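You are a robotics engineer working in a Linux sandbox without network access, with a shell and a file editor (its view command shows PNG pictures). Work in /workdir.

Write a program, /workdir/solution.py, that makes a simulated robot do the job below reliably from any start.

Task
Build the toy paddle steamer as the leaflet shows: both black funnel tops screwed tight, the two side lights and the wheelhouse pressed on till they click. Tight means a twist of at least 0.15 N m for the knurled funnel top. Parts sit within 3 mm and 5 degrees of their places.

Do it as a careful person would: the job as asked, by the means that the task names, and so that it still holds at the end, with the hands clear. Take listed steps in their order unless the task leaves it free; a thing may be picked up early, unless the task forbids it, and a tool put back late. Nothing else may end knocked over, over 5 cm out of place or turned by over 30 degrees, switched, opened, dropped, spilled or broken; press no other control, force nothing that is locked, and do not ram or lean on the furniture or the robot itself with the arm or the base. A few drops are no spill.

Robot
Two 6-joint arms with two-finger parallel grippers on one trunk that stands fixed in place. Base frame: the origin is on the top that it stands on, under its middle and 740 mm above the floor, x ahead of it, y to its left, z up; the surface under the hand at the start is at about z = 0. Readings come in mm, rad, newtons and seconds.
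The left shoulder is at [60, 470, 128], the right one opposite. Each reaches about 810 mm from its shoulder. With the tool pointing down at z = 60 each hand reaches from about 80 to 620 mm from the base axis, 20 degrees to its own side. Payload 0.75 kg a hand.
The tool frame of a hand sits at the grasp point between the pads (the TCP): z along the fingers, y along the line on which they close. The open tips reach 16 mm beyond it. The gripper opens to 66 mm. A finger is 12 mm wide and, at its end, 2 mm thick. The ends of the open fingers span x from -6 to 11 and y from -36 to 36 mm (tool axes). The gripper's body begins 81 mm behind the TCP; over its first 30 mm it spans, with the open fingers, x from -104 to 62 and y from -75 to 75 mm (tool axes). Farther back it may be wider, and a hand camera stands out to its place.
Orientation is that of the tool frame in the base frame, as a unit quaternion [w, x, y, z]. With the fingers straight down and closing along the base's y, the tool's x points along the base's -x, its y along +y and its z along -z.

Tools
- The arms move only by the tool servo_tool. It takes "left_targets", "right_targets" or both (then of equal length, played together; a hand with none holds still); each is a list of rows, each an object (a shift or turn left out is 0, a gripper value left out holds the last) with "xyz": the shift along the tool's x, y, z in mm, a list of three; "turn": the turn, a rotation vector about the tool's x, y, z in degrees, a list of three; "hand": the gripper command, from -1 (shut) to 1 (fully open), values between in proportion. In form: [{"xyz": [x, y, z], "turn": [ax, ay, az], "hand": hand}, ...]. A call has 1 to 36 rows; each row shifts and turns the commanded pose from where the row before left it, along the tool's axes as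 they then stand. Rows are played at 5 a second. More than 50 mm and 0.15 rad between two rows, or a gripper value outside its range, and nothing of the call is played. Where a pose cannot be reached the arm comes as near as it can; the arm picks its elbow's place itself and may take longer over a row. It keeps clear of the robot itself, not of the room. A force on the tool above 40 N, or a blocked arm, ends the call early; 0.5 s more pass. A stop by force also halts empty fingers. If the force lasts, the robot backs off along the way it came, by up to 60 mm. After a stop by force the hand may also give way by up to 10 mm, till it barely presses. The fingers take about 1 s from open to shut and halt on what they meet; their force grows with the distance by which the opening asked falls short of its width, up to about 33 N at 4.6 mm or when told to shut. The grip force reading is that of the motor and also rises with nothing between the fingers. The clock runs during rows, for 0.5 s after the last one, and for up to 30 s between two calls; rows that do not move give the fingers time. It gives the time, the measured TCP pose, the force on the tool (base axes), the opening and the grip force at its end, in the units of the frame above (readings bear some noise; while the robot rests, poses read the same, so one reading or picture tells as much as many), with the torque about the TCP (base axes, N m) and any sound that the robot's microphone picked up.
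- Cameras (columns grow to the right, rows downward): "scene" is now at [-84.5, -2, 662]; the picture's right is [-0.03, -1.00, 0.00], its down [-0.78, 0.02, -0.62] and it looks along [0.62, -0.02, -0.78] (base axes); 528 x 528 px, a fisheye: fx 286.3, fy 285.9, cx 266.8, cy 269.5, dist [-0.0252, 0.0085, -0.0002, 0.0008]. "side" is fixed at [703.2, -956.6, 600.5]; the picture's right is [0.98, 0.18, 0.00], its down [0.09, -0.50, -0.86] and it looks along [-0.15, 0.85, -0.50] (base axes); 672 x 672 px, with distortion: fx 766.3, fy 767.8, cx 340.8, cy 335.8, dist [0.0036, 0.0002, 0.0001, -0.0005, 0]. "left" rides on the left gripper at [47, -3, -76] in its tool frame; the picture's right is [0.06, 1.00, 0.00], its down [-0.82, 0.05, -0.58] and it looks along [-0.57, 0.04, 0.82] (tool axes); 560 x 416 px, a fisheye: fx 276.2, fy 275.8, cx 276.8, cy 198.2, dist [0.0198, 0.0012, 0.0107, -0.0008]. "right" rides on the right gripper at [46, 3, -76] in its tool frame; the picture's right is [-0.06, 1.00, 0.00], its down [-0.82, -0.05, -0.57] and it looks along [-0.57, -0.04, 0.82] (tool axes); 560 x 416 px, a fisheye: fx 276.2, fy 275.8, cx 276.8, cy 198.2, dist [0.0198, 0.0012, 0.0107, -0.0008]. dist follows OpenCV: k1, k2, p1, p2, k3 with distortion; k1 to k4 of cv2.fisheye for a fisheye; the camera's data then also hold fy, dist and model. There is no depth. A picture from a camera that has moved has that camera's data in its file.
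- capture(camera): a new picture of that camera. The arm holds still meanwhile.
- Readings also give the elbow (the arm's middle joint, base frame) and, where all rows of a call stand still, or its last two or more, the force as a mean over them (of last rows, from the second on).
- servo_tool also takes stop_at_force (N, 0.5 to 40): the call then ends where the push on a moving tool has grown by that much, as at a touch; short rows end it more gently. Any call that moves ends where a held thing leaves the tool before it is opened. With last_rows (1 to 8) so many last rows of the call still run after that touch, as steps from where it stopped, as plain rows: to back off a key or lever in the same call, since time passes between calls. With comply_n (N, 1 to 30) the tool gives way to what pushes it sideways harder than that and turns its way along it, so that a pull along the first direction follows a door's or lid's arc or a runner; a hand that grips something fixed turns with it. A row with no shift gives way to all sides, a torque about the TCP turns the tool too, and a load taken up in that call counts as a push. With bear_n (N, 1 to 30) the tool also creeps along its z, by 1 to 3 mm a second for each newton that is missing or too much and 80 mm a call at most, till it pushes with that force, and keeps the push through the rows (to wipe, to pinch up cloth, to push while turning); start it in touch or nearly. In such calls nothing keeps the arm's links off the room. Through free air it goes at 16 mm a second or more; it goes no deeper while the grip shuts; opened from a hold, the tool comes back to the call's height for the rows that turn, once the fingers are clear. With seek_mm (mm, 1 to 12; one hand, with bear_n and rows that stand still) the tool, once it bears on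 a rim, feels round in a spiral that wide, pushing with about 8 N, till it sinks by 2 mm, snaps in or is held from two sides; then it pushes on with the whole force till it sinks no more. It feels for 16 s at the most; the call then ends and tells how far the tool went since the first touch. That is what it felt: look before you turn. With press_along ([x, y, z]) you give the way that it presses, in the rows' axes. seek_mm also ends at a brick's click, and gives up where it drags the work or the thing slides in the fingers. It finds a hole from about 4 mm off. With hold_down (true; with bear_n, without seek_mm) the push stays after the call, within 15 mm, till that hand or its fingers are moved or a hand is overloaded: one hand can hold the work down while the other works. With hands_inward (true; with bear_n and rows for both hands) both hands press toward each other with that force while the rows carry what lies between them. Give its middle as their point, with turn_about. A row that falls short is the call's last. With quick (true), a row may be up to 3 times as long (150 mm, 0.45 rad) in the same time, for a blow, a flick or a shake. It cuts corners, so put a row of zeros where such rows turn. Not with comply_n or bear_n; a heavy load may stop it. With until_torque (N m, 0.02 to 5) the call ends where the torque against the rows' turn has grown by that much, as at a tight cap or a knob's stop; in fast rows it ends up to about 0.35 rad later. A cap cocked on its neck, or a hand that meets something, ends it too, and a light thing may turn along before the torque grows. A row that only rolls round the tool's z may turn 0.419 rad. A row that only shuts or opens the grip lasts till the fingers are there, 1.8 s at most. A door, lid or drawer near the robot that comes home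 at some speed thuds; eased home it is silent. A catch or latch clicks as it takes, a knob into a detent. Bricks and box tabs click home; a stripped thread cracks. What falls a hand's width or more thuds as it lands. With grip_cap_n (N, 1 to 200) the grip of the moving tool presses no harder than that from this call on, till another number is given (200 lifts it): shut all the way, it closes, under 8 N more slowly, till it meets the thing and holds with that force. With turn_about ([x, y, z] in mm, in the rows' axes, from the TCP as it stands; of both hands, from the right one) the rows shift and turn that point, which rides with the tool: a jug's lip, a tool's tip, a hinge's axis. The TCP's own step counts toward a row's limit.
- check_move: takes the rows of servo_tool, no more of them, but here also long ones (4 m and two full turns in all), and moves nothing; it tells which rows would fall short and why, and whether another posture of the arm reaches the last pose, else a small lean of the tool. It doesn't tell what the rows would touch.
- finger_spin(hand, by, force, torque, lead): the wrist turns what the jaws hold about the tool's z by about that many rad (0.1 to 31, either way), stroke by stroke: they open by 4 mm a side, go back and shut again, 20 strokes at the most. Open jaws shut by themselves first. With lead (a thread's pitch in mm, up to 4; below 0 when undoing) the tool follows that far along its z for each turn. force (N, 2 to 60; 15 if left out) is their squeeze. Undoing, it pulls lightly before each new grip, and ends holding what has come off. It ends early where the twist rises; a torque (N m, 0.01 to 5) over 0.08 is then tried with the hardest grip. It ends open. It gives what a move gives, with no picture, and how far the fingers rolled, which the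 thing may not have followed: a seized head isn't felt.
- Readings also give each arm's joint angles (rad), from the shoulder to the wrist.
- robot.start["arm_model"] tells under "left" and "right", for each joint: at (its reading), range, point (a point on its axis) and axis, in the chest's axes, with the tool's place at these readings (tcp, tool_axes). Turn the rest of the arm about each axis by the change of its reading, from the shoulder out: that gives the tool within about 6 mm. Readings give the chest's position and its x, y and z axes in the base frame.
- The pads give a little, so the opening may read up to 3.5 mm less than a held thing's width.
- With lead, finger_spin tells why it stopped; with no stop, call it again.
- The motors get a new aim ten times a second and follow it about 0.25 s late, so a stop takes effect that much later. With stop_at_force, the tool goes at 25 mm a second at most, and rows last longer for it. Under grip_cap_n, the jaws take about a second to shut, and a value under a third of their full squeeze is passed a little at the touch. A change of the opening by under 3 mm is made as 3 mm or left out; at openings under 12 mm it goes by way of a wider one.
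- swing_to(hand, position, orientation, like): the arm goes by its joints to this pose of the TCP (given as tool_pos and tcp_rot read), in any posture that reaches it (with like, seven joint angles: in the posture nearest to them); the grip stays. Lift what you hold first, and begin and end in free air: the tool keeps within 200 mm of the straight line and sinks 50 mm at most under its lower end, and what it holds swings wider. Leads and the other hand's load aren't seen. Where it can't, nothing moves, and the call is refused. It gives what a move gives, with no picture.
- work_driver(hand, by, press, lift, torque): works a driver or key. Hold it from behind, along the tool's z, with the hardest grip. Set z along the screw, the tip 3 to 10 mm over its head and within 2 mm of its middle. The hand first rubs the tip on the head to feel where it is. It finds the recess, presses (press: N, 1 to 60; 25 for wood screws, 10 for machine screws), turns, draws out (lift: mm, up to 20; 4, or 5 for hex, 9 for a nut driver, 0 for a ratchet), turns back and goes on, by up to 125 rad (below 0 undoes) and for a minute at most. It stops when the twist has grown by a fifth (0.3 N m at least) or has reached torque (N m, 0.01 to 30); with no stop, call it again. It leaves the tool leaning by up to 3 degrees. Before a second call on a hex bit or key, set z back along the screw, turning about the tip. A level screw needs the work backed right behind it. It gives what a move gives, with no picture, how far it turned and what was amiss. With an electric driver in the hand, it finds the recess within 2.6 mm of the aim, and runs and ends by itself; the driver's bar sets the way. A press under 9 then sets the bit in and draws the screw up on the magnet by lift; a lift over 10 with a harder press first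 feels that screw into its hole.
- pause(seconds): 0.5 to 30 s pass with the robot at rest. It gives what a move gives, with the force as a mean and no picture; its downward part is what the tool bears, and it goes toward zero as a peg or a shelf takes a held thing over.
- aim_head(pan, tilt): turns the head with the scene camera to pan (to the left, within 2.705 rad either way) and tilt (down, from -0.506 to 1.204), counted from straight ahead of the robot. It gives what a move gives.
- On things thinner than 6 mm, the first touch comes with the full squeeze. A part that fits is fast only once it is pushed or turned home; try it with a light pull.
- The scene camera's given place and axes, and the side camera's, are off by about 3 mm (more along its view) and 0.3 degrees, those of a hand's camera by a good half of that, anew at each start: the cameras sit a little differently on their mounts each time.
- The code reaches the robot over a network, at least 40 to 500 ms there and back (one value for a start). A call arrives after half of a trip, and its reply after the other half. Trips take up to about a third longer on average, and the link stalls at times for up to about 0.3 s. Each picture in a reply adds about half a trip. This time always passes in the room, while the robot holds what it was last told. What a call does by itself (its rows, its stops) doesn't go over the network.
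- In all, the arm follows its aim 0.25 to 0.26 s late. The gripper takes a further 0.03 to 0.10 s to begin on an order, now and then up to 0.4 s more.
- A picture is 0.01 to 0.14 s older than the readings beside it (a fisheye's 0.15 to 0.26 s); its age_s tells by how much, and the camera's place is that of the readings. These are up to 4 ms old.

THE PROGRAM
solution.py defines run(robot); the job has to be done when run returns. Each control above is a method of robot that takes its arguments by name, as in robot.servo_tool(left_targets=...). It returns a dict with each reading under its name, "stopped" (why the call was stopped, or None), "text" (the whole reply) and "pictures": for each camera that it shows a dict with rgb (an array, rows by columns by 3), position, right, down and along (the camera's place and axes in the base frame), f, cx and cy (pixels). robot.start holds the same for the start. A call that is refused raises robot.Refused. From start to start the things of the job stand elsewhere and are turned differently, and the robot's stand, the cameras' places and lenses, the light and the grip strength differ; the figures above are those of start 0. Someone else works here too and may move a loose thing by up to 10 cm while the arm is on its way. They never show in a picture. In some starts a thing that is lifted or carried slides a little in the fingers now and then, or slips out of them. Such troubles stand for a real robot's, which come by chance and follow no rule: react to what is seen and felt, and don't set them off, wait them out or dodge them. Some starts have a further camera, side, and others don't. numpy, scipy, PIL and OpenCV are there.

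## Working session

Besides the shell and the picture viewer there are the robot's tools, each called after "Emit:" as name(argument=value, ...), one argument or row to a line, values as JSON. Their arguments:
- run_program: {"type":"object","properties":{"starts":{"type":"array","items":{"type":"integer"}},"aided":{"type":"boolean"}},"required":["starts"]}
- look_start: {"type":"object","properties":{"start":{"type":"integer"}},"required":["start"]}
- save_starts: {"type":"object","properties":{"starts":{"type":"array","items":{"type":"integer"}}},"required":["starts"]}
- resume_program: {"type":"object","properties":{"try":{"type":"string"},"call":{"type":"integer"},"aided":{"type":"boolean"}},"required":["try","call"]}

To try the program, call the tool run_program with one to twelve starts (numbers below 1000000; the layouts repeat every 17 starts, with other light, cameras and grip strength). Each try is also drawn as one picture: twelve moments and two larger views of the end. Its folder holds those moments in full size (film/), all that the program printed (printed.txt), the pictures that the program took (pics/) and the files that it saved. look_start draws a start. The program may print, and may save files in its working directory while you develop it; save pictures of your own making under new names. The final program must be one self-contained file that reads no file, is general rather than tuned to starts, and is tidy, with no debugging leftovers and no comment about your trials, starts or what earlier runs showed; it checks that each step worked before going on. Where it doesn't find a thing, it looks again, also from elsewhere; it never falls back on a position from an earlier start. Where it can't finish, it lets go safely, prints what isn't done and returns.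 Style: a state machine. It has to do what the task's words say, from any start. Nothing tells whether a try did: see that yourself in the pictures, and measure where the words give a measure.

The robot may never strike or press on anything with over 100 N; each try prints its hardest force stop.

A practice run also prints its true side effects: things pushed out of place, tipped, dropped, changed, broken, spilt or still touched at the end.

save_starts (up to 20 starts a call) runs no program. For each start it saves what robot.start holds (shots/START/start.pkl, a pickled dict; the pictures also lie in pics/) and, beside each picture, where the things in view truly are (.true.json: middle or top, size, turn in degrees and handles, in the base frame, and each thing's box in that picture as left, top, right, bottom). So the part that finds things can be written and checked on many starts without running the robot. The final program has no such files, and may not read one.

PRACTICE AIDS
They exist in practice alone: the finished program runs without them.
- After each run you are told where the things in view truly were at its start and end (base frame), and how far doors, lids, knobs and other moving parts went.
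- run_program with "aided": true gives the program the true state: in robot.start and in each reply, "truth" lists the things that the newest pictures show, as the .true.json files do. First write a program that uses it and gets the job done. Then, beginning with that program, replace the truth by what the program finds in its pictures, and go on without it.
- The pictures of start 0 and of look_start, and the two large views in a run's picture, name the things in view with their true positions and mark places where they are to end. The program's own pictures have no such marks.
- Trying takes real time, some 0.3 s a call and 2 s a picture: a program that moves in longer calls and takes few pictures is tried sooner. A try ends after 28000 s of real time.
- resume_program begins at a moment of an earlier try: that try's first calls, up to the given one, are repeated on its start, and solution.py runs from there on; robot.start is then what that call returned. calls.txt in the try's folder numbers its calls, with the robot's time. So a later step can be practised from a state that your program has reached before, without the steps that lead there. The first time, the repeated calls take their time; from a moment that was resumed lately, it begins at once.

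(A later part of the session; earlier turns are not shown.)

```bash
cd /workdir; cat src/e_parts.py src/k_harbour.py
```

```text
# ---------------------------------------------------------------------------
# The toy's parts (x toward the bow, z up), how they rest and how to hold them
# ---------------------------------------------------------------------------

DOWN = turn(1, np.pi)
SPINS = turn(2, rad(np.arange(0, 360, 15)))
HALF_TURNS = turn(2, np.array([0, np.pi]))
NO_TURN = np.eye(4)[None]
PAD_MIDDLE = 3.0


class Kind:
    """A sort of thing: its shape, the patches of paint that give it away, and its grips.

    A patch is {paint: (x, z, area)}. A pinch is (x, z, width, dislike); depth is how far
    along the fingers it lies. A thing without spins is round, and with a length it can also
    be held end to end. Rough is how far the shape may be from the real one.
    """

    def __init__(self, shape, patches, pinches=(), depth=13, spins=None, rests=(), rough=0.15, length=0,
                 across=PAD_MIDDLE, hover=45.0):
        self.shape, self.patches, self.rough, self.hover = shape, patches, rough, hover
        self.large = bool(shape.radius > 65)
        self.round = spins is None and bool(pinches)
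        self.same = SPINS if self.round else NO_TURN
        self.rests = [raised(T, -apply(T, shape.points)[:, 2].min()) for T in rests or [np.eye(4)]]
        self.probes = shape.points[np.unique(shape.points // 9, axis=0, return_index=True)[1]]
        if pinches:
            spins = NO_TURN if spins is None else spins
            tilts = rad(np.arange(-140, 141, 10) if self.round else np.arange(-60, 61, 10))
            pinch, spin, tilt = grid(np.arange(len(pinches)), np.arange(len(spins)), tilts)
            x, z, self.widths, self.dislikes = np.array(pinches, float)[pinch].T
            self.grips = pose(np.c_[x, 0 * x, z]) @ spins[spin] @ turn(1, -tilt) @ DOWN
            if length:
                ends = pose((0, 0, length / 2)) @ turn(0, np.array([1, -1]) * np.pi / 2) @ DOWN
                self.grips = np.concatenate([self.grips, ends])
                self.widths, self.dislikes = np.r_[self.widths, length, length], np.r_[self.dislikes, 1, 1]
            self.grips = self.grips @ pose((-across, 0, -depth))

    def landings(self, rest):
        """Tilts from a resting pose at which a thing may be let go, with their costs; it rights itself."""
        if not self.round or rest[2, 2] < 0.5:
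            return [(UPRIGHT, 0.5 * self.round)]
        radius = self.shape.high[0]
        angle = min(0.35, 0.55 * np.arctan2(radius, self.shape.centre[2]))
        return [(UPRIGHT, 0)] + [(raised(turn(1, side * angle), radius * np.sin(angle)), 0.8) for side in (-1, 1)]


UPRIGHT, LYING, INVERTED = np.eye(4), turn(1, np.pi / 2), turn(1, np.pi)
ROD_X, ROD_TOP, TRAY_FLOOR = 28, 134.5, 4
ROD_HOLES = [(-ROD_X, 0, 4.9, HOLE), (ROD_X, 0, 4.9, HOLE)]
BOILER_HOLE = (0, 0, 14.7, HOLE)


def hull_shape():
    plan = np.array(mirrored([(-88, 50), (75, 50), (95, 48), (117, 42.7), (140, 33.1), (156, 23.3),
                              (165, 16.3), (174.8, 0)]))
    inset = np.c_[np.where(plan[:, 0] > 150, 1, -1 * (plan[:, 0] < 0)), np.sign(plan[:, 1])]
    solids = [prism(plan, 20.4, 33, BLUE, BOILER_HOLE, (57, 40, 9.3, RED), (57, -40, 9.3, GREEN)),
              prism(plan - inset, 0, 30, RED)]
    for side in (-1, 1):
        fork = (side * 28.4, side * 41.3)
        solids += [box((-144, -88), fork, (6.5, 24.5), RED), box((-144, -134.5), fork, (24.5, 37), RED),
                   box((-123, -88), fork, (24.5, 32.5), RED), rod(3.1, 33, 42, STEEL, 57, side * 40),
                   Lathe([(0, 33, STEEL), (4.55, 33, STEEL), (4.55, 123, STEEL), (4, 124, STEEL),
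                          (4, ROD_TOP - 1, STEEL), (3, ROD_TOP, STEEL), (0, ROD_TOP, STEEL)], side * ROD_X, 0, 3)]
    return Shape(*solids)


def deck_shape():
    plan = mirrored([(-82.2, 29.2), (110, 29.2), (124, 27.9), (135, 23.8), (147, 16.6), (154, 9.8), (158.8, 0)])
    socket = Lathe([(0, 8, TAN), (7.6, 8, TAN), (7.6, 27.4, TAN), (4.3, 27.4, TAN), (0, 27.4, HOLE)], 139.3)
    return Shape(prism(plan, 0, 8, TAN, BOILER_HOLE, *ROD_HOLES), socket,
                 rod(3, 8, 15.7, TAN, -69), rod(3, 8, 15.7, TAN, 108))


def tray_shape(x, y, *fittings):
    walls = [box((12 - x, x - 12), (side * y, side * (y - 3)), (1, 13.1), TEAL, spacing=7) for side in (-1, 1)]
    walls += [box((side * x, side * (x - 3)), (12 - y, y - 12), (1, 13.1), TEAL, spacing=7) for side in (-1, 1)]
    return Shape(prism(rounded(-x, x, y, 12), 0, TRAY_FLOOR, TEAL, spacing=7), *walls, *fittings)


def lathe(*profile, spacing=2.0):
    return Shape(Lathe(profile, spacing=spacing))


def flat_pinches(places, middle, z, width):
    return [(x, z, width, ((x - middle) / 45) ** 2) for x in places]


def light_kind(paint):
    shape = lathe((0, 0, HOLE), (3.5, 0, HOLE), (7.9, 0, paint), (7.9, 15, paint), (5.8, 21.7, paint),
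                  (0, 22.8, paint), spacing=1.5)
    return Kind(shape, {paint: (0, 11, 300)}, [(0, 10, 16, 0)], rests=[UPRIGHT, LYING], length=22.8)


def figure_kind(paint, cap):
    shape = lathe((0, 0, paint), (9.25, 0, paint), (9.25, 14.4, paint), (7.2, 24, paint), (8, 26.5, SKIN),
                  (8, 32, SKIN), (8.4, 32.1, WHITE), (cap, 37.5, WHITE), (0, 37.5, WHITE))
    return Kind(shape, {paint: (0, 11, 280)}, [(0, 13, 18.5, 0), (0, 33, 16.5, 1.5)], rests=[UPRIGHT, LYING])


def mast_shape():
    pole = Lathe([(0, 0, WHITE), (4, 0, WHITE), (4, 45.5, WHITE), (8.8, 45.5, BLUE), (8.8, 57.7, BLUE),
                  (4, 57.7, BLUE), (4, 99, WHITE), (3, 100, WHITE), (0, 100, WHITE)])
    flag = [(x, y, z) for x, z in ((-3, 78), (-3, 96), (-28, 87)) for y in (-0.5, 0.5)]
    return Shape(pole, Block(flag, RED, spacing=2))


HULL = Kind(hull_shape(), {BLUE: (30, 32, 20000)},
            [(x, z, 9.1, z / 80 + 3 * (x < 0)) for x in (-ROD_X, ROD_X) for z in (52, 97, 132.5)], 8, SPINS)
BOILER = Kind(lathe((0, 0, GREY), (13.8, 0, GREY), (13.8, 35.5, GREY), (10.8, 41, GREY), (6.1, 41, GREY),
                    (0, 41, ORANGE)), {ORANGE: (0, 41, 115), GREY: (0, 21, 950)}, [(0, 31, 28, 0)], rests=[UPRIGHT, LYING])
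WHEEL = Kind(Shape(rod(23.2, -24.7, 24.7, YELLOW, spacing=3), rod(4.1, 24.7, 41, WHITE), rod(4.1, -41, -24.7, WHITE)),
             {YELLOW: (0, 0, 2200)}, [(0, 0, 46, 0)], depth=3, rests=[LYING], rough=0.3)
WHEEL.same = np.concatenate([SPINS, INVERTED @ SPINS])
DECK = Kind(deck_shape(), {TAN: (35, 7, 11000)}, flat_pinches(range(-60, 106, 15), 35, 3.5, 58.4), 15, HALF_TURNS)
CABIN = Kind(Shape(prism(rounded(-46.2, 88.1, 23.2, 6), 0, 34, WHITE, BOILER_HOLE, *ROD_HOLES)),
             {WHITE: (23, 25, 6500)}, flat_pinches(range(-30, 76, 15), 25, 22, 46.4), 13, HALF_TURNS)
ROOF = Kind(Shape(prism(rounded(-52, 94.1, 28, 7.7), 0, 7.2, BLUE, *ROD_HOLES), rod(3.8, 7.2, 17.3, BLUE, 72)),
            {BLUE: (21, 6, 7500)}, flat_pinches(range(-30, 76, 15), 21, 3.0, 56), 15, HALF_TURNS)
FUNNEL = Kind(lathe((0, 0, HOLE), (5, 0, HOLE), (11.8, 0, YELLOW), (11.8, 39, YELLOW), (10.8, 40, YELLOW),
                    (5, 40, YELLOW), (0, 40, HOLE)),
              {YELLOW: (0, 20, 800)}, [(0, 24, 23.6, 0)], rests=[UPRIGHT, LYING])
TOP = Kind(lathe(*[(r, z, GLOSSY_BLACK) for r, z in ((0, 0), (14.25, 0), (14.25, 14.5), (13.2, 15.5), (0, 15.5))]),
           {BLACK: (0, 8, 720), GLOSSY_BLACK: (0, 8, 720)}, [(0, 8, 28.5, 0)], depth=11, rests=[UPRIGHT, LYING],
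           across=0, hover=30)
HOUSE = Kind(lathe((0, 0, PALE), (16.4, 0, PALE), (16.4, 11.7, PALE), (16.4, 21.6, BLACK), (16.4, 24.2, PALE),
                   (17.4, 24.2, RED), (17.4, 25.4, RED), (8.3, 29, RED), (0, 29.8, RED)),
             {RED: (0, 27, 780)}, [(0, 12, 32.8, 0)], rests=[UPRIGHT, LYING])
RING = Kind(lathe(*[(12.7 + 4.5 * np.sin(a), 4.5 - 4.5 * np.cos(a), ORANGE) for a in np.linspace(0, 2 * np.pi, 17)]),
            {ORANGE: (0, 4.5, 650)}, [(0, 3.5, 34, 0)], depth=15)
MAST = Kind(mast_shape(), {BLUE: (0, 52, 250)}, [(0, 51, 17.6, 0), (0, 70, 8, 1.5)], spins=SPINS)
SMALL_TRAY = Kind(tray_shape(130.3, 100.2, rod(9, 4, 24, TEAL, -92, 60)), {TEAL: (0, 5, 42000)}, rough=3)
BIG_TRAY = Kind(tray_shape(145, 133.2), {TEAL: (0, 5, 50000)}, rough=3)
EASEL = Kind(Shape(box((0, 188), (-210, 210), (0, 2), PALE, spacing=8),
                   Block([(x + t, y, z) for x, z in ((188, 0), (44, 260)) for t in (0, 3) for y in (-210, 210)],
                         PALE, spacing=8)), {PALE: (70, 2, 55000)}, rough=3)
BIN = Kind(Shape(Block([(x, y, 0) for x, y in rounded(-119, 119, 77, 20)]
                       + [(x, y, 60) for x, y in rounded(-135, 135, 106, 25)], BLUE, spacing=8),
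                 box((-115, 115), (-85, 85), (55, 72), UNSEEN, spacing=30)), {BLUE: (0, 35, 35000)}, rough=5)
TRAYS = (SMALL_TRAY, BIG_TRAY)
FURNITURE = TRAYS + (EASEL, BIN)

THINGS = {
    "hull": HULL, "big tray": BIG_TRAY, "small tray": SMALL_TRAY, "easel": EASEL, "first bin": BIN, "second bin": BIN,
    "boiler": BOILER, "paddle wheel": WHEEL, "deck": DECK, "cabin": CABIN, "roof": ROOF,
    "green light": light_kind(GREEN), "red light": light_kind(RED), "aft funnel": FUNNEL, "fore funnel": FUNNEL,
    "aft top": TOP, "fore top": TOP, "wheelhouse": HOUSE, "sailor": figure_kind(GREEN, 6.6),
    "captain": figure_kind(BLUE, 8.3), "life ring": RING, "mast": MAST,
}


class Step:
    """One step of the leaflet: a part's seat on another, and how far it slides down to get there.

    Drop is how much of that way it may go on its own where the fingers cannot follow.
    """

    def __init__(self, part, base, place, slide, fastening=None, drop=0, axes=UPRIGHT):
        self.part, self.base, self.seat = part, base, pose(place) @ axes
        self.slide, self.fastening, self.drop = slide, fastening, drop
        self.care = 6 if fastening else 1


PRESSED, SCREWED = "pressed", "screwed"
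HULL_STEPS = [
    Step("boiler", "hull", (0, 0, 20.4), 12.6, drop=8),
    Step("paddle wheel", "hull", (-128.2, 0, 29), 30, axes=turn(0, np.pi / 2)),
    Step("green light", "hull", (57, -40, 33), 9, PRESSED),
    Step("red light", "hull", (57, 40, 33), 9, PRESSED),
    Step("deck", "hull", (0, 0, 33.6), ROD_TOP - 33.6, drop=8),
    Step("cabin", "hull", (0, 0, 41.7), ROD_TOP - 41.7),
    Step("roof", "hull", (0, 0, 76.2), ROD_TOP - 76.2, drop=4),
]
TOPSIDE_STEPS = [
    Step("aft funnel", "hull", (-ROD_X, 0, 83.5), ROD_TOP - 83.5),
    Step("fore funnel", "hull", (ROD_X, 0, 83.5), ROD_TOP - 83.5),
    Step("aft top", "hull", (-ROD_X, 0, 123.5), ROD_TOP - 123.5, SCREWED),
    Step("fore top", "hull", (ROD_X, 0, 123.5), ROD_TOP - 123.5, SCREWED),
    Step("wheelhouse", "roof", (72, 0, 7.2), 10.1, PRESSED),
    Step("sailor", "deck", (-69, 0, 8), 7.7),
    Step("captain", "deck", (108, 0, 8), 7.7),
    Step("life ring", "deck", (139.3, 0, 8), 19.4, drop=12),
    Step("mast", "deck", (139.3, 0, 8), 19.4),
]
STEPS = HULL_STEPS + TOPSIDE_STEPS


# ---------------------------------------------------------------------------
# Where the hull should lie for the arms to work on it, and how to move it there
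# ---------------------------------------------------------------------------

STATION_SPACING = np.array([12, 12, rad(6)])
MOVING_COST, TOWING_HEIGHT, TOWING_ERROR = 2.5, 16.0, 6.0


def footprint():
    half = np.array([(-153, 0), (-153, 24), (-143, 42), (-88, 50), (80, 50), (117, 43), (140, 33), (165, 16), (175, 0)])
    side = np.vstack([np.linspace(a, b, 2 + int(norm(b - a) / 14)) for a, b in zip(half, half[1:])])
    outline = np.unique(mirrored(side), axis=0)
    return np.pad(np.vstack([outline, outline[::2] * (0.88, 0.6)]), ((0, 0), (0, 1)))


FOOTPRINT = footprint()


class Harbour:
    """The free table round the hull."""

    def __init__(self, world):
        self.world = world
        self.now = station(world.hull.pose())
        xs, ys = np.arange(0, 900, 3), np.arange(-750, 751, 3)
        points = np.stack(grid(xs, ys, (3, 16, 30)), -1).reshape(len(xs), len(ys), 3, 3)
        self.free = gaps(world.placed(*world.family(world.hull)), points.astype(float), 0).min(2)

    def room(self, stations):
        cells = np.rint((apply(station_poses(stations), FOOTPRINT)[..., :2] + (0, 750)) / 3).astype(int)
        cells = np.clip(cells, 0, np.subtract(self.free.shape, 1))
        return self.free[cells[..., 0], cells[..., 1]].min(-1)

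    def hindrance(self, arm, points, leans, margins):
        """How much the furniture is in the way of an arm that reaches for each point."""
        _, first, back = np.unique(points[:, :2] // 20 @ (1000, 1), return_index=True, return_inverse=True)
        points, leans = points[first], leans[first]
        tools = pose(points) @ turn(2, heading(points - arm.shoulder[:3, 3])) @ turn(1, -leans) @ DOWN
        furniture = [thing.placed() for thing in self.world.known() if thing.kind in FURNITURE]
        gap = gaps(furniture, arm.link_centres(arm.angles(tools)), LINK_RADII).min(1)
        return np.clip(4 - (gap[back] - margins) / 3, 0, 14)

    def step_costs(self, stations, step):
        """About how hard a step is with the hull at each station, by how far the hand would have to lean."""
        world, thing = self.world, self.world.things[step.part]
        pinch = (thing.kind.grips[thing.kind.dislikes.argmin()] @ pose((PAD_MIDDLE, 0, 13)))[:3, 3]
        seated = apply(inverse(world.hull.pose()) @ world.seat(step), pinch)
        points = apply(station_poses(stations), seated[None])[:, 0]
        wrist_height = seated[2] + max(step.slide + 12, HULL.hover) + 85
        upright_reach = np.sqrt(588 ** 2 - wrist_height ** 2) - 15 * (step.fastening == SCREWED)
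        costs, margins = [], TOWING_ERROR * (stations != self.now).any(1)
        for arm in world.arms:
            out = points - arm.shoulder[:3, 3]
            beyond = np.maximum(np.hypot(out[:, 0], out[:, 1]) + margins - upright_reach, 0)
            share = np.abs(np.cos(heading(out) - stations[:, 2])) if thing.kind.large else 1
            cost = (beyond / {SCREWED: 5, PRESSED: 60}.get(step.fastening, 10 + 85 * share)) ** 2
            foreign = thing.found and thing.pose()[1, 3] * arm.side < 0
            costs.append(cost + self.hindrance(arm, points + 13 * UP, np.minimum(beyond / HAND, 1), margins)
                         + foreign * RESTAGING_COST * (10 if thing.kind is MAST else 2))
        return np.min(costs, 0)

    def costs(self, stations, steps):
        """The steps of the present stage count in full, the next one most."""
        stage = HULL_STEPS if steps[0] in HULL_STEPS else TOPSIDE_STEPS
        costs = [self.step_costs(stations, step) for step in steps]
        return 0.3 * costs[0] + sum(np.minimum(cost, 14) if step in stage else 0.15 * np.minimum(cost, 6)
                                    for step, cost in zip(steps, costs))

    def course(self, steps):
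        """Hull poses that lead to a much better station for the steps; None if there is none."""
        if self.costs(self.now[None], steps)[0] < MOVING_COST:
            return None
        spans = [np.arange(round((low - at) / spacing), round((high - at) / spacing) + 1) for at, spacing, low, high
                 in zip(self.now, STATION_SPACING, (min(230, self.now[0]), min(-360, self.now[1])),
                        (max(620, self.now[0]), max(360, self.now[1])))]
        cells = np.stack(grid(*spans, np.arange(60)), -1)
        stations = self.now + cells * STATION_SPACING
        room = np.concatenate([self.room(part) for part in np.array_split(stations, 20)])
        away = np.linalg.norm(np.c_[cells[:, :2], (cells[:, 2] + 30) % 60 - 30], axis=1)
        start = away.argmin()
        passable = room > np.minimum(4, room[start] - 1 + 2 * away)
        numbers = np.where(passable, np.arange(len(cells)), -1).reshape(len(spans[0]), len(spans[1]), 60)
        numbers = np.pad(numbers, ((1, 1), (1, 1), (0, 0)), constant_values=-1)
        toll = 1 + (np.maximum(16 - room, 0) / 4) ** 2
        edges = []
        for move in np.stack(grid(*[(-1, 0, 1)] * 3), -1)[:13]:
            others = np.roll(numbers, move, (0, 1, 2))
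            a, b = (v[(numbers >= 0) & (others >= 0)] for v in (numbers, others))
            edges.append((norm(move * STATION_SPACING * (1, 1, 150)) * (toll[a] + toll[b]) / 2, a, b))
        lengths, a, b = map(np.concatenate, zip(*edges))
        graph = coo_matrix((lengths, (a, b)), shape=(len(cells), len(cells)))
        ways, before = dijkstra(graph, directed=False, indices=start, return_predecessors=True)
        ends = np.flatnonzero((ways < np.inf) & ((away >= 2) | (away == 0)))
        costs = self.costs(stations[ends], steps) + ways[ends] / 500 + (MOVING_COST + (toll[ends] - 1) / 3) * (ends != start)
        route = [ends[costs.argmin()]]
        while route[-1] != start:
            route.append(before[route[-1]])
        if len(route) == 1:
            return None
        course = stations[route[::-1]]
        course[:, 2] = np.unwrap(course[:, 2])
        for _ in range(6):
            smooth = (course[:-2] + 2 * course[1:-1] + course[2:]) / 4
            better = self.room(smooth) >= np.minimum(self.room(course[1:-1]), 12)
            course[1:-1][better] = smooth[better]
        return station_poses(course)

    def towing(self, planner, course):
        """The grip that can follow the course farthest, and the part of the course that it follows."""
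        world = self.world
        thing, others = world.hull, world.placed(*world.family(world.hull))
        best = np.inf, None, None
        for arm in world.arms:
            costs = planner.grip_costs(arm, thing, thing.pose(), SPARE_TO_TAKE, 25)[0]
            able = np.flatnonzero(costs < np.inf)
            tools = course[:, None] @ thing.kind.grips[able]
            along = planner.rate(arm, [tools, raised(tools, TOWING_HEIGHT)], thing.kind.widths[able], SPARE_TO_LEAVE, others)
            leaving = awkwardness(arm, arm.angles(backed(tools, HULL.hover)))
            left = np.arange(len(course))[::-1, None]
            totals = np.maximum(np.maximum.accumulate(along), leaving) + 0.4 * left + 3 * (left > 0)
            totals[:2] = np.inf
            onward = np.full(len(costs), np.inf)
            onward[able] = totals.min(0)
            carry = Carry(arm, thing, costs[None], onward)
            if carry.cost < best[0]:
                best = carry.cost, carry, course[:1 + totals[:, (costs + onward)[able].argmin()].argmin()]
        return best[1:]
```

```bash
cd /workdir; cat src/h_see.py; cat w/dev.py
```

```text
# ---------------------------------------------------------------------------
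# Seeing: fitting the things' shapes to a picture
# ---------------------------------------------------------------------------

HARD_TO_FIT = [kind.shape for kind in FURNITURE + (HULL,)]
FEWEST_EDGES = 12


class Fit:
    """The pose near a guess at which a shape best fits a picture.

    The body lists that shape and what rides on it, each with its pose on the first.
    Twists are about the shape's origin, in the camera's axes; cov says how far to search.
    Lenience lowers the score that counts as good, for a thing that has proved hard to see.
    """

    def __init__(self, picture, camera, body, guess, others, lenience, cov, prior=None):
        self.picture, self.camera, self.body, self.others, self.lenience = picture, camera, body, others, lenience
        self.guess = inverse(camera) @ guess
        self.twist, self.score, self.count = np.zeros(6), 0.0, 0
        self.outline = self.trace(2.5)
        blur = self.blur(self.outline, cov) if len(self.outline) >= FEWEST_EDGES else 0
        self.searched = blur > 1.5
        if self.searched:
            self.search(cov)
            self.outline = self.trace(2.5)
        if len(self.outline) >= FEWEST_EDGES:
            self.refine(cov if prior is None else prior, min(blur, self.size() / 4))

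    def pose(self):
        return self.camera @ nudged(self.guess, self.twist)

    def trace(self, spacing):
        placed = [(shape, self.pose() @ T) for shape, T in self.body]
        return Outline(self.picture, self.camera, placed + self.others, spacing)

    def size(self):
        return np.sqrt(self.outline.pixels.var(0).sum())

    def slopes(self, outline):
        slopes = outline.slopes()
        return np.hstack([slopes, np.cross(outline.seen_at - self.guess[:3, 3] - self.twist[:3], slopes)])

    def blur(self, outline, cov):
        """How many pixels the edges may be off."""
        slopes = self.slopes(outline)
        return np.sqrt(np.percentile(((slopes @ cov) * slopes).sum(1), 80))

    def search(self, cov):
        """Narrows a cloud of poses down to those that have the right paints beside the edges."""
        random = np.random.default_rng(0)
        size = self.size()
        outline = self.trace(size / 6) if size > 20 else self.outline
        weight, mean = np.linalg.inv(cov), np.zeros(6)
        for _ in range(9 if len(outline) else 0):
            blur = self.blur(outline, cov)
            if blur < 0.9:
                break
            count = int(np.clip(100 + 900 * blur / size, 150, 900))
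            twists = mean + random.standard_normal((count, 6)) @ np.linalg.cholesky(cov).T
            pixels = self.picture.project(apply(nudged(self.guess, twists), outline.points))
            side = max(1.8, min(0.6 * blur, 0.25 * size, 9))
            score = outline.agreement(pixels, side).mean(1) - 0.002 * ((twists @ weight) * twists).sum(1)
            best = twists[np.argsort(score)[-14:]]
            mean, cov = best.mean(0), np.cov(best.T) + 0.06 * cov
        self.twist = mean

    def refine(self, cov, blur):
        """Draws the outline onto the picture's edges, allowing for a shape that looks a little fat or thin."""
        prior = np.pad(np.linalg.inv(cov), (0, 1))
        prior[6, 6] = 0.3 ** -2
        state = np.r_[self.twist, 0]
        for reach in [reach for reach in (10, 7, 5) if reach < blur] + [4, 3, 2, 2]:
            outline = self.outline
            offsets, sure, lit = outline.measure(reach)
            slopes = np.c_[self.slopes(outline), outline.own[0] * 1.0 - outline.own[1]]
            wanted = offsets + slopes[:, :6] @ state[:6]
            for _ in range(2):
                misfit = wanted - slopes @ state
                weighted = slopes.T * sure / (1 + (misfit / (0.45 * reach)) ** 2) ** 2 / max(0.7, reach / 5) ** 2
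                weight, pull = weighted @ slopes, weighted @ wanted
                state = np.linalg.solve(weight + prior, pull)
            self.twist = state[:6]
            outline.move(nudged(self.guess, self.twist))
        self.misfit, self.sure = wanted - slopes @ state, sure
        self.count = lit.sum()
        self.score = (sure * np.exp(-0.5 * self.misfit ** 2)).sum() / max(self.count, 1)
        fat = weight[:6, 6] / (weight[6, 6] + prior[6, 6])
        self.weight, self.pull = weight[:6, :6] - np.outer(fat, weight[6, :6]), pull[:6] - fat * pull[6]

    @property
    def good(self):
        return self.score > (0.27 if self.body[0][0] in HARD_TO_FIT else 0.36 - self.lenience) + 2.5 / max(self.count, 1)


class View:
    """A picture, the frame of the camera that took it, and what can be learnt from the two."""

    def __init__(self, world, camera, picture):
        self.world, self.camera, self.picture = world, camera, picture
        self.fits = {}
        u, v = np.meshgrid(np.arange(2, picture.width, 4), np.arange(2, picture.height, 4))
        pixels, eye = np.c_[u.ravel(), v.ravel()], camera.pose()
        hits = Hits(world.arm_shapes(), eye[:3, 3], picture.rays(pixels) @ eye[:3, :3].T)
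        covered = ((hits.body >= 0) | ~picture.inside(pixels, 3)).reshape(u.shape)
        self.covered = cv2.resize(cv2.dilate(np.uint8(covered), np.ones((3, 3), np.uint8)),
                                  (picture.width, picture.height), interpolation=cv2.INTER_NEAREST)

    def around(self, thing):
        """All that may hide a thing or lie behind it."""
        return self.world.placed(*self.world.family(thing)) + self.world.arm_shapes()

    def size(self, thing):
        """Roughly how many pixels across a thing shows; 0 if it is out of view."""
        points = apply(inverse(self.camera.pose()) @ thing.pose(), thing.kind.probes)
        pixels = self.picture.project(points)
        pixels = pixels[self.picture.inside(pixels)]
        return np.sqrt(pixels.var(0).sum()) if len(pixels) > 3 else 0

    def learn(self, frame, body, others, rough, cov=None, jolt=None):
        """Fits a body that rides on the frame, and learns from it if the fit is good.

        A rough shape misleads most about its distance. A poor fit is tried again as if after a jolt.
        """
        belief = self.world.belief
        slope = belief.relative(frame, self.camera)
        shape, camera = body[0][0], self.camera.pose()
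        sight = apply(inverse(camera) @ frame.pose(), shape.centre)
        blur = rough + norm(sight) / 2000
        noise = np.diag(sigmas(blur, blur / max(shape.radius, 40)) ** 2)
        noise[:3, :3] += np.outer(sight, sight) * (5 * rough / shape.radius) ** 2
        prior = slope @ belief.cov @ slope.T + noise
        fitted = partial(Fit, self.picture, camera, body, frame.pose(), others, frame.lenience)
        fit = fitted(2 * prior if cov is None else cov, prior)
        if fit.score < 0.55 and fit.searched:
            fit = max(fit, fitted(1e-6 * prior, prior), key=lambda fit: fit.score - 2.5 / max(fit.count, 1))
        if jolt is not None and fit.score < 0.55 and fit.count > 30:
            root = slope[:, frame.span] * jolt
            prior = prior + root @ root.T
            jolted = fitted(2 * prior, prior)
            if jolted.good and jolted.score > fit.score + 0.07 and jolted.count > 0.6 * fit.count:
                frame.loosen(jolt)
                fit = jolted
        if fit.good:
            belief.learn(slope, noise, fit.weight, fit.pull)
        return fit

    def follow(self, thing, cov=None):
        jolt = None if thing.kind in FURNITURE else thing.jolt()
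        fit = self.learn(thing, self.world.body(thing), self.around(thing), thing.kind.rough, cov, jolt)
        self.fits[thing] = fit
        if self.near(fit):
            thing.trust += 0.5 * (fit.score - thing.trust)
        return fit.good

    def calibrate(self, arm):
        """Finds how the camera sits on its mount, from the open fingers."""
        arm.calibrated = self.learn(arm.tool, [(OPEN_FINGERS, np.eye(4))], [], 0.1).good

    def follow_all(self, things):
        sizes = {thing: self.size(thing) for thing in things if thing.found}
        for thing in sorted(sizes, key=lambda thing: (thing.kind in FURNITURE, -sizes[thing])):
            if sizes[thing] > 7:
                self.follow(thing)

    def take_stock(self, arm):
        """Follows what is known, gives up on what is plainly gone, and looks for what is missing."""
        things = [thing for thing in self.world.things.values() if thing.kind not in (EASEL, BIN)]
        known = [thing for thing in self.world.known() if thing in things]
        self.follow_all(known)
        if self.lost():
            arm.tool.loosen(sigmas(4, 0.02))
            self.follow_all([thing for thing in known if not self.saw(thing)])
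        for thing in known:
            if self.missed(thing) and thing.parent is None and thing.kind not in FURNITURE:
                (self.hunt if thing is self.world.hull else self.reconsider)(thing)
                thing.found = not self.gone(thing)
        if not all(thing.found for thing in things):
            self.discover([thing for thing in things if not thing.found or thing.parent is None and thing.trust < 0.68
                           and thing.kind not in FURNITURE + (HULL,)])

    def lost(self):
        """Whether most of what should show is missed, so that the camera is not where it is believed to be."""
        things = [thing for thing, fit in self.fits.items() if thing.kind not in FURNITURE and self.near(fit)]
        return sum(map(self.missed, things)) > max(1, sum(map(self.saw, things)))

    @staticmethod
    def near(fit):
        """Whether a fit was made from near, and not at the picture's blurred rim."""
        return fit.count > 22 and norm(fit.guess[:3, 3]) < min(380, 1.5 * fit.guess[2, 3])

    def gone(self, thing):
        """Whether a thing's place is in plain view, without the thing."""
        return self.fits[thing].score < 0.22 and self.near(self.fits[thing])

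    def reconsider(self, thing):
        """Finds a thing afresh from its patch of paint, in case it rests otherwise than was thought."""
        kind, eye = thing.kind, self.camera.pose()[:3, 3]
        thing.found = False
        patches = [(paint, count, rays) for paint in kind.patches for count, rays, _ in self.blobs(paint)
                   if (Hits([thing.placed()], eye, rays).body == 0).mean() > 0.3]
        thing.found = True
        rivals = [self.try_pose(thing, T, 2 + 0.1 * kind.shape.radius) for patch in patches for T in self.guesses(kind, *patch)]
        best = max([fit for fit in rivals if fit.good and self.fits_in(thing, fit.pose())],
                   key=lambda fit: fit.score, default=None)
        better = best is not None and best.score > self.try_pose(thing, thing.pose(), 1.5).score + 0.05
        if better:
            self.adopt(thing, best.pose())
        return better

    def hunt(self, thing):
        """Looks all round its last place for a large thing that may have been pushed or turned."""
        T = thing.pose()
        for reach, turns in ((0, (0, -0.25, 0.25, -0.5, 0.5)), (45, (0, -0.4, 0.4)), (90, (0, -0.4, 0.4))):
            places = np.unique((reach * turn(2, np.arange(8) * np.pi / 4)[:, :3, 0]).round(), axis=0)
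            fits = [self.try_pose(thing, nudged(T, np.r_[place, 0, 0, yaw]), 20) for place in places for yaw in turns]
            best = max(fits, key=lambda fit: fit.score * (fit.count > 80))
            if best.count > 80 and best.score > 0.5:
                self.adopt(thing, station_poses(station(best.pose())))
                return

    def saw(self, thing):
        return thing in self.fits and self.fits[thing].good

    def missed(self, thing):
        """Whether a thing should have shown well, but is not where it is believed to be."""
        return thing in self.fits and self.fits[thing].count > 22 and not self.fits[thing].good

    def blobs(self, paint):
        """Patches of a paint that nothing known accounts for, the largest first.

        Each comes as its pixel count, some of its rays, and whether it is in whole view.
        """
        mask = np.uint8(paint_matches(self.picture.rgb, [paint])[paint] > 0.5)
        mask = cv2.morphologyEx(mask, cv2.MORPH_OPEN, np.ones((2, 2), np.uint8))
        if paint == TEAL:
            mask = cv2.morphologyEx(mask, cv2.MORPH_CLOSE, np.ones((15, 15), np.uint8))
        _, labels, stats, _ = cv2.connectedComponentsWithStats(mask)
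        for label in np.argsort(-stats[1:, 4])[:25] + 1:
            v, u = np.nonzero(labels == label)
            if len(u) < 12:
                break
            sample = np.random.default_rng(0).choice(len(u), min(len(u), 150), replace=False)
            pixels = np.c_[u, v][sample]
            camera = self.camera.pose()
            rays = self.picture.rays(pixels) @ camera[:3, :3].T
            hits = Hits(self.world.placed() + self.world.arm_shapes(), camera[:3, 3], rays)
            known = np.isin(hits.paint, (paint, UNSEEN, HOLE, PALE, STEEL) + (GLOSSY_BLACK,) * (paint == BLACK)) | ~self.picture.inside(pixels, 0)
            if known.mean() < 0.6 and rays[~known, 2].max() < -0.25:
                yield len(u) * (1 - known.mean()), rays[~known], not self.covered[v, u].any()

    def guesses(self, kind, paint, count, rays):
        """Poses in which a kind of thing would make such a patch."""
        eye = self.camera.pose()[:3, 3]
        x, z, usual_area = kind.patches[paint]
        for rest in kind.rests:
            height, floor = apply(rest, (x, 0, z))[2], 0
            for _ in range(3):
                points = eye + rays * ((floor + height - eye[2]) / rays[:, 2:])
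                middle = points.mean(0)
                floor = self.world.floor(middle)
            area = count * (norm(middle - eye) / self.picture.focal[0]) ** 2
            if not (0.25 < area / usual_area < 2.4 and on_table(middle)):
                continue
            if kind in FURNITURE:
                near = points[points[:, 0] < np.percentile(points[:, 0], 50)]
                yield pose((middle[0] - x, middle[1], 0))
                yield pose(((points.min(0) + points.max(0)) / 2 - (x, 0, 0)) * (1, 1, 0))
                yield pose((near[:, 0].min() - kind.shape.low[0], near[:, 1].mean(), 0))
                continue
            along = heading(np.linalg.svd(points - middle, full_matrices=False)[2][0])
            turns = 1 if kind.round and abs(rest[2, 2]) > 0.5 else 2 if kind.large else 8
            for yaw in along + np.arange(turns) * 2 * np.pi / turns:
                T = turn(2, yaw) @ rest
                yield pose(middle - apply(T, (x, 0, z))) @ T

    def try_pose(self, thing, T, shift):
        """Fits a thing that lies somewhere near a pose."""
        to_camera = twist_map(np.zeros(3), self.camera.pose()[:3, :3].T)
        root = to_camera * resting_sigmas(thing.kind, T, shift)
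        return Fit(self.picture, self.camera.pose(), self.world.body(thing), T, self.around(thing), thing.lenience,
                   root @ root.T)

    def adopt(self, thing, T):
        """Takes a thing to rest at about this pose, and fits it there."""
        thing.put(None, T, resting_sigmas(thing.kind, T, 50))
        root = twist_map(np.zeros(3), self.camera.pose()[:3, :3].T) * sigmas(0.3, 0.003)
        thing.found = self.follow(thing, root @ root.T)

    def discover(self, things):
        """Looks for things that are missing or in doubt, the large ones first.

        A part that is not in whole view is too easily mistaken, and is only marked for another look.
        """
        for large in (True, False):
            for paint in PAINTS:
                wanted = [thing for thing in things if paint in thing.kind.patches and thing.kind.large == large]
                for count, rays, whole in self.blobs(paint) if wanted else ():
                    kinds = {thing.kind: thing for thing in sorted(wanted[::-1], key=lambda thing: -thing.trust * thing.found)
                             if whole and thing.kind not in FURNITURE + (HULL,) or not thing.found}
                    fits = [(self.try_pose(thing, T, 2 + 0.1 * kind.shape.radius), thing)
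                            for kind, thing in kinds.items() for T in self.guesses(kind, paint, count, rays)]
                    fit, thing = max([(fit, thing) for fit, thing in fits if self.convincing(fit, thing, rays)],
                                     key=lambda pair: pair[0].score, default=(None, None))
                    if fit is None or thing.found and fit.score < thing.trust + 0.1:
                        continue
                    if thing.kind in FURNITURE or whole and norm(fit.guess[:3, 3]) < 330 + 4 * thing.kind.shape.radius:
                        self.adopt(thing, fit.pose())
                        thing.trust = fit.score
                    elif not thing.found:
                        thing.put(None, fit.pose(), 0)

    def convincing(self, fit, thing, rays):
        """Whether a fit is good, covers the patch, and leaves the thing outside all others."""
        T = fit.pose()
        covered = (Hits([(thing.kind.shape, T)], fit.camera[:3, 3], rays).body == 0).mean()
        if thing.kind in FURNITURE or not fit.good or covered < 0.7:
            return thing.kind in FURNITURE and fit.good and covered > 0.55
        least = 0.68 if thing.kind is TOP else 0.42 + 4 / fit.count
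        return self.fits_in(thing, T) and (thing.kind.large or fit.score > least - 1.5 * thing.lenience)

    def fits_in(self, thing, T):
        """Whether a thing at this pose is outside all others; a tray's thin rim does not count."""
        others = [other.placed() for other in self.world.known(thing) if other.kind not in TRAYS]
        apart = min((norm(apply(T, thing.kind.shape.centre) - apply(S, shape.centre)) for shape, S in others), default=99)
        return apart > 14 and gaps(others, apply(T, thing.kind.probes), 0).min() > -4


def station(T):
    """The x, y and heading of a pose."""
    return np.r_[T[:2, 3], heading(T[:3, 0])]


def station_poses(stations):
    return pose(stations * (1, 1, 0)) @ turn(2, stations[..., 2])


# ======================= development layer =======================
import base64, io, os, pickle, sys, time, traceback, zlib
np.set_printoptions(precision=1, suppress=True, linewidth=220)
DEV = dict(calls=0, t=0.0, log=[], pics=0, states=0, F=dict(left=0, right=0))
def dlog(*a):
    with open("dev.txt", "a") as f:
        print("[%d %.0f]" % (DEV["calls"], DEV["t"]), *a, file=f)
def shared_objects():
    out = {}
    for name, kind in THINGS.items():
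        out["k" + name] = kind
    for n, step in enumerate(STEPS):
        out["s%d" % n] = step
    return out
class DevPickler(pickle.Pickler):
    def __init__(self, f):
        super().__init__(f); self.ids = {id(v): k for k, v in shared_objects().items()}
    def persistent_id(self, o):
        if isinstance(o, Spy): return "robot"
        return self.ids.get(id(o))
    def reducer_override(self, o):
        if isinstance(o, type) and globals().get(o.__name__) is o and o.__module__ == Job.__module__:
            return (eval, ("__import__('builtins').DEVNS[%r]" % o.__name__,))
        return NotImplemented
class DevUnpickler(pickle.Unpickler):
    def __init__(self, f, robot):
        super().__init__(f); self.robot = robot
    def persistent_load(self, k):
        return self.robot if k == "robot" else shared_objects()[k]
import builtins
builtins.DEVNS = globals()
def dump_job(job, state):
    f = io.BytesIO(); DevPickler(f).dump((job, state, DEV["calls"], DEV["pics"])); return f.getvalue()
def load_job(data, robot):
    return DevUnpickler(io.BytesIO(data), robot).load()
class Spy:
    def __init__(self, robot):
        self.robot, self.start, self.Refused = robot, robot.start, robot.Refused
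    def __getattr__(self, name):
        def call(**k):
            r = getattr(self.robot, name)(**k)
            DEV["calls"] += 1; DEV["t"] = r.get("t", DEV["t"])
            if "left_ft_force" in r: DEV["F"] = {h: np.array(r[h + "_ft_force"]) for h in ("left", "right")}
            light = {a: b for a, b in r.items() if a != "pictures"}
            if name == "capture":
                light["pictures"] = {c: {a: b for a, b in p.items() if a != "rgb"} for c, p in r["pictures"].items()}
            with open("calls.pkl", "ab") as f: pickle.dump((DEV["calls"], name, k, light), f)
            odd = [l for l in r["text"].split("\n") if any(w in l.lower() for w in ("sound", "reach", "click", "thud", "heard", "short"))]
            if r.get("stopped") or odd or name == "finger_spin": dlog("   !!", name, r.get("stopped"), odd if name != "finger_spin" else r["text"][:260].replace("\n", "|"))
            return r
        return call
def draw(view, k=2):
    im = cv2.resize((np.clip(view.picture.rgb, 0, 1)[:, :, ::-1] * 255).astype(np.uint8), None, fx=k, fy=k, interpolation=cv2.INTER_CUBIC)
    for th, f in view.fits.items():
        if not f.count: continue
        for p, dd, ww in zip(f.outline.pixels, f.misfit, f.sure):
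            cv2.circle(im, tuple(int(round(v * k + (k - 1) / 2)) for v in p), 1, (0, 0, 255) if ww == 0 else (0, 255, 0) if abs(dd) < .8 else (255, 0, 255), -1)
        p = f.outline.pixels.mean(0) * k
        cv2.putText(im, f'{th.name[:9]} {f.score:.2f}', (int(p[0]) + 8, int(p[1])), 0, .45, (0, 255, 255) if f.good else (0, 0, 255), 1, cv2.LINE_AA)
    return im
def brief(view):
    return " ".join(f'{th.name.replace(" ", "")[:7]}:{f.score:.2f}{"" if f.good else "!"}' for th, f in view.fits.items() if f.count)
def wrap_method(cls, name, after, before=None):
    old = getattr(cls, name)
    def new(self, *a, **k):
        pre = before(self, *a, **k) if before else None
        out = old(self, *a, **k)
        after(self, out, pre, *a, **k)
        return out
    new.__name__ = name
    setattr(cls, name, new)
def after_look(job, view, pre, arm):
    DEV["pics"] += 1
    cv2.imwrite("v%03d.jpg" % DEV["pics"], draw(view), [cv2.IMWRITE_JPEG_QUALITY, 88])
    now = {t.name for t in job.world.known()}
    dlog("  look v%03d" % DEV["pics"], arm.name, brief(view), *(["+%s" % sorted(now - pre)] if now - pre else []), *(["-%s" % sorted(pre - now)] if pre - now else []))
def before_look(job, arm):
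    open("w%03d.pkl" % (DEV["pics"] + 1), "wb").write(zlib.compress(dump_job(job, "look"), 1))
    return {t.name for t in job.world.known()}
wrap_method(Job, "look", after_look, before_look)
def off(drive, T):
    return apply(drive.arm.tool.pose(), TIP) - apply(T, TIP)
wrap_method(Drive, "slide", lambda d, o, p, T, *a, **k: dlog("    slide", d.arm.name[0], "by", -p, "off", off(d, T), "ang %.0f" % (1000 * norm(difference(T, d.arm.tool.pose())[3:])), "F", DEV["F"][d.arm.name], *([] if k.get("free", True) else ["touch"])), lambda d, T, *a, **k: off(d, T))
wrap_method(Drive, "travel", lambda d, o, p, path, *a, **k: dlog("    travel", d.arm.name[0], len(path), "at", d.arm.tool.pose()[:3, 3].round(), "q", (d.arm.q * 100).round().astype(int), "off", off(d, d.arm.frames(path[-1])[2]), "bias", (d.bias * 1000).round().astype(int)))
wrap_method(Drive, "push", lambda d, o, p, pt, f, *a, **k: dlog("    push", f, "moved", d.arm.tool.pose()[:3, 3] - p, "F", DEV["F"][d.arm.name]), lambda d, *a, **k: d.arm.tool.pose()[:3, 3])
wrap_method(Drive, "fix_aim", lambda d, o, p: dlog("    fix_aim"))
wrap_method(Planner, "peek", lambda s, T, p, arm, over: dlog("  peek", difference(T, over) * (1, 1, 1, 57, 57, 57)))
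wrap_method(Drive, "roll", lambda d, o, p, a: dlog("    roll %.2f -> %.2f q6 %.2f w %.1f" % (a, o, d.arm.q[5], d.arm.width), "base %.2f" % np.median(d.drags or 0), DEV["F"][d.arm.name], d.arm.tool.pose()[:3, 3]))
wrap_method(Drive, "fingers", lambda d, o, p, w, *a: dlog("    fingers", round(float(w), 1), "->", d.arm.width))
def say_carry(c):
    if c is None: return "None"
    T = c.thing.pose() @ c.grip
    return f"{c.thing.name} {c.arm.name} cost {c.cost:.1f} lean {np.degrees(np.arccos(-T[2, 2])):.0f} griptilt {np.degrees(np.arccos(np.clip(-c.grip[2, 2], -1, 1))):.0f} w {c.width} at {T[:3, 3].round()} stop {None if c.stop is None else (c.stop[:3, 3].round(), c.stop[:3, 2].round(1))}"
wrap_method(Planner, "carry", lambda s, c, p, step: dlog("  plan", say_carry(c), "%.1fs" % (time.process_time() - p)), lambda *a: time.process_time())
def stations(course):
    return None if course is None else (len(course), [np.r_[T[:2, 3], np.degrees(heading(T[:3, 0]))].round() for T in course[[0, -1]]])
wrap_method(Harbour, "course", lambda s, c, p, steps: dlog("  course", stations(c), "cost now %.1f" % s.costs(s.now[None], steps)[0], "%.1fs" % (time.process_time() - p)), lambda *a: time.process_time())
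wrap_method(Harbour, "towing", lambda s, c, p, *a: dlog("  towing", say_carry(c[0]), stations(c[1])))
wrap_method(View, "reconsider", lambda s, c, p, th: c and dlog("  FLIPPED", th.name))
def seat_errors(job):
    out = []
    for step in STEPS:
        th = job.world.things[step.part]
        if th.rides_on(job.world.hull):
            seat = job.world.seat(step)
            out.append((step.part, job.world.hull.pose()[:3, :3].T @ (th.pose()[:3, 3] - seat[:3, 3]), round(float(np.degrees(between(th.pose()[:3, 2], seat[:3, 2]))), 1)))
    return out
def dev_run(job, state):
    began = time.time()
    while state:
        name = state.__name__
        DEV["states"] += 1
        open("s%04d_%s.pkl" % (DEV["calls"], name), "wb").write(zlib.compress(dump_job(job, name), 1))
        dlog(name.upper(), job.todo[0].part if job.todo else "", "try %.1f" % job.tries, "h %.1f" % job.height() if job.todo else "", station(job.world.hull.pose()) * (1, 1, 57.3))
        if dev_stop(job, name): break
        try:
            state = state()
        except Setback as e:
            dlog("SETBACK", e); print("setback", DEV["calls"], name, job.todo[0].part if job.todo else "", str(e)[:70])
            state = job.recover
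        pass
    dlog("END", seat_errors(job))
    print("t %.0f calls %d pics %d real %.0f left %d" % (DEV["t"], DEV["calls"], DEV["pics"], time.time() - began, len(job.todo)))
def dev_stop(job, name):
    return False
RESUME = None
def run(robot):
    spy = Spy(robot)
    try:
        if RESUME:
            job, name, DEV["calls"], DEV["pics"] = load_job(zlib.decompress(base64.b64decode(RESUME[min(RESUME, key=lambda t: abs(t - robot.start["t"]))])), spy)
            job.setbacks = 0
            for d in job.drives.values(): d.drags = getattr(d, "drags", [])
            for arm in job.world.arms:
                if arm.name + "_width" in robot.start: arm.note(robot.start)
        else:
            job, name = Job(spy), "survey"
        dev_run(job, getattr(job, name))
    except Exception:
        dlog(traceback.format_exc()); print(traceback.format_exc()[-600:])
wrap_method(Drive, "settle", lambda d, o, p, T, tol, point=TIP, *a, **k: dlog("    settled", tol, "in", DEV["calls"] - p, "off", apply(d.arm.tool.pose(), point) - apply(T, point), "ang %.0f" % (1000 * norm(difference(T, d.arm.tool.pose())[3:]))), lambda *a, **k: DEV["calls"])
wrap_method(Job, "lower", lambda j, o, p, rim, end: dlog("  lower from %.1f to %.1f" % (rim, end), o, "h %.1f" % j.height(), "xy", (j.part.pose() - j.world.seat(j.step))[:2, 3]))
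wrap_method(View, "hunt", lambda v, o, p, th: dlog("  hunt", th.name, v.saw(th), station(th.pose())))
def say_seat(w, out, pre, step):
    th, seat = w.things[step.part], w.seat(step)
    dlog("  seated", out, w.hull.pose()[:3, :3].T @ (th.pose()[:3, 3] - seat[:3, 3]), round(float(np.degrees(between(th.pose()[:3, 2], seat[:3, 2]))), 1))
wrap_method(World, "seated", say_seat)
```

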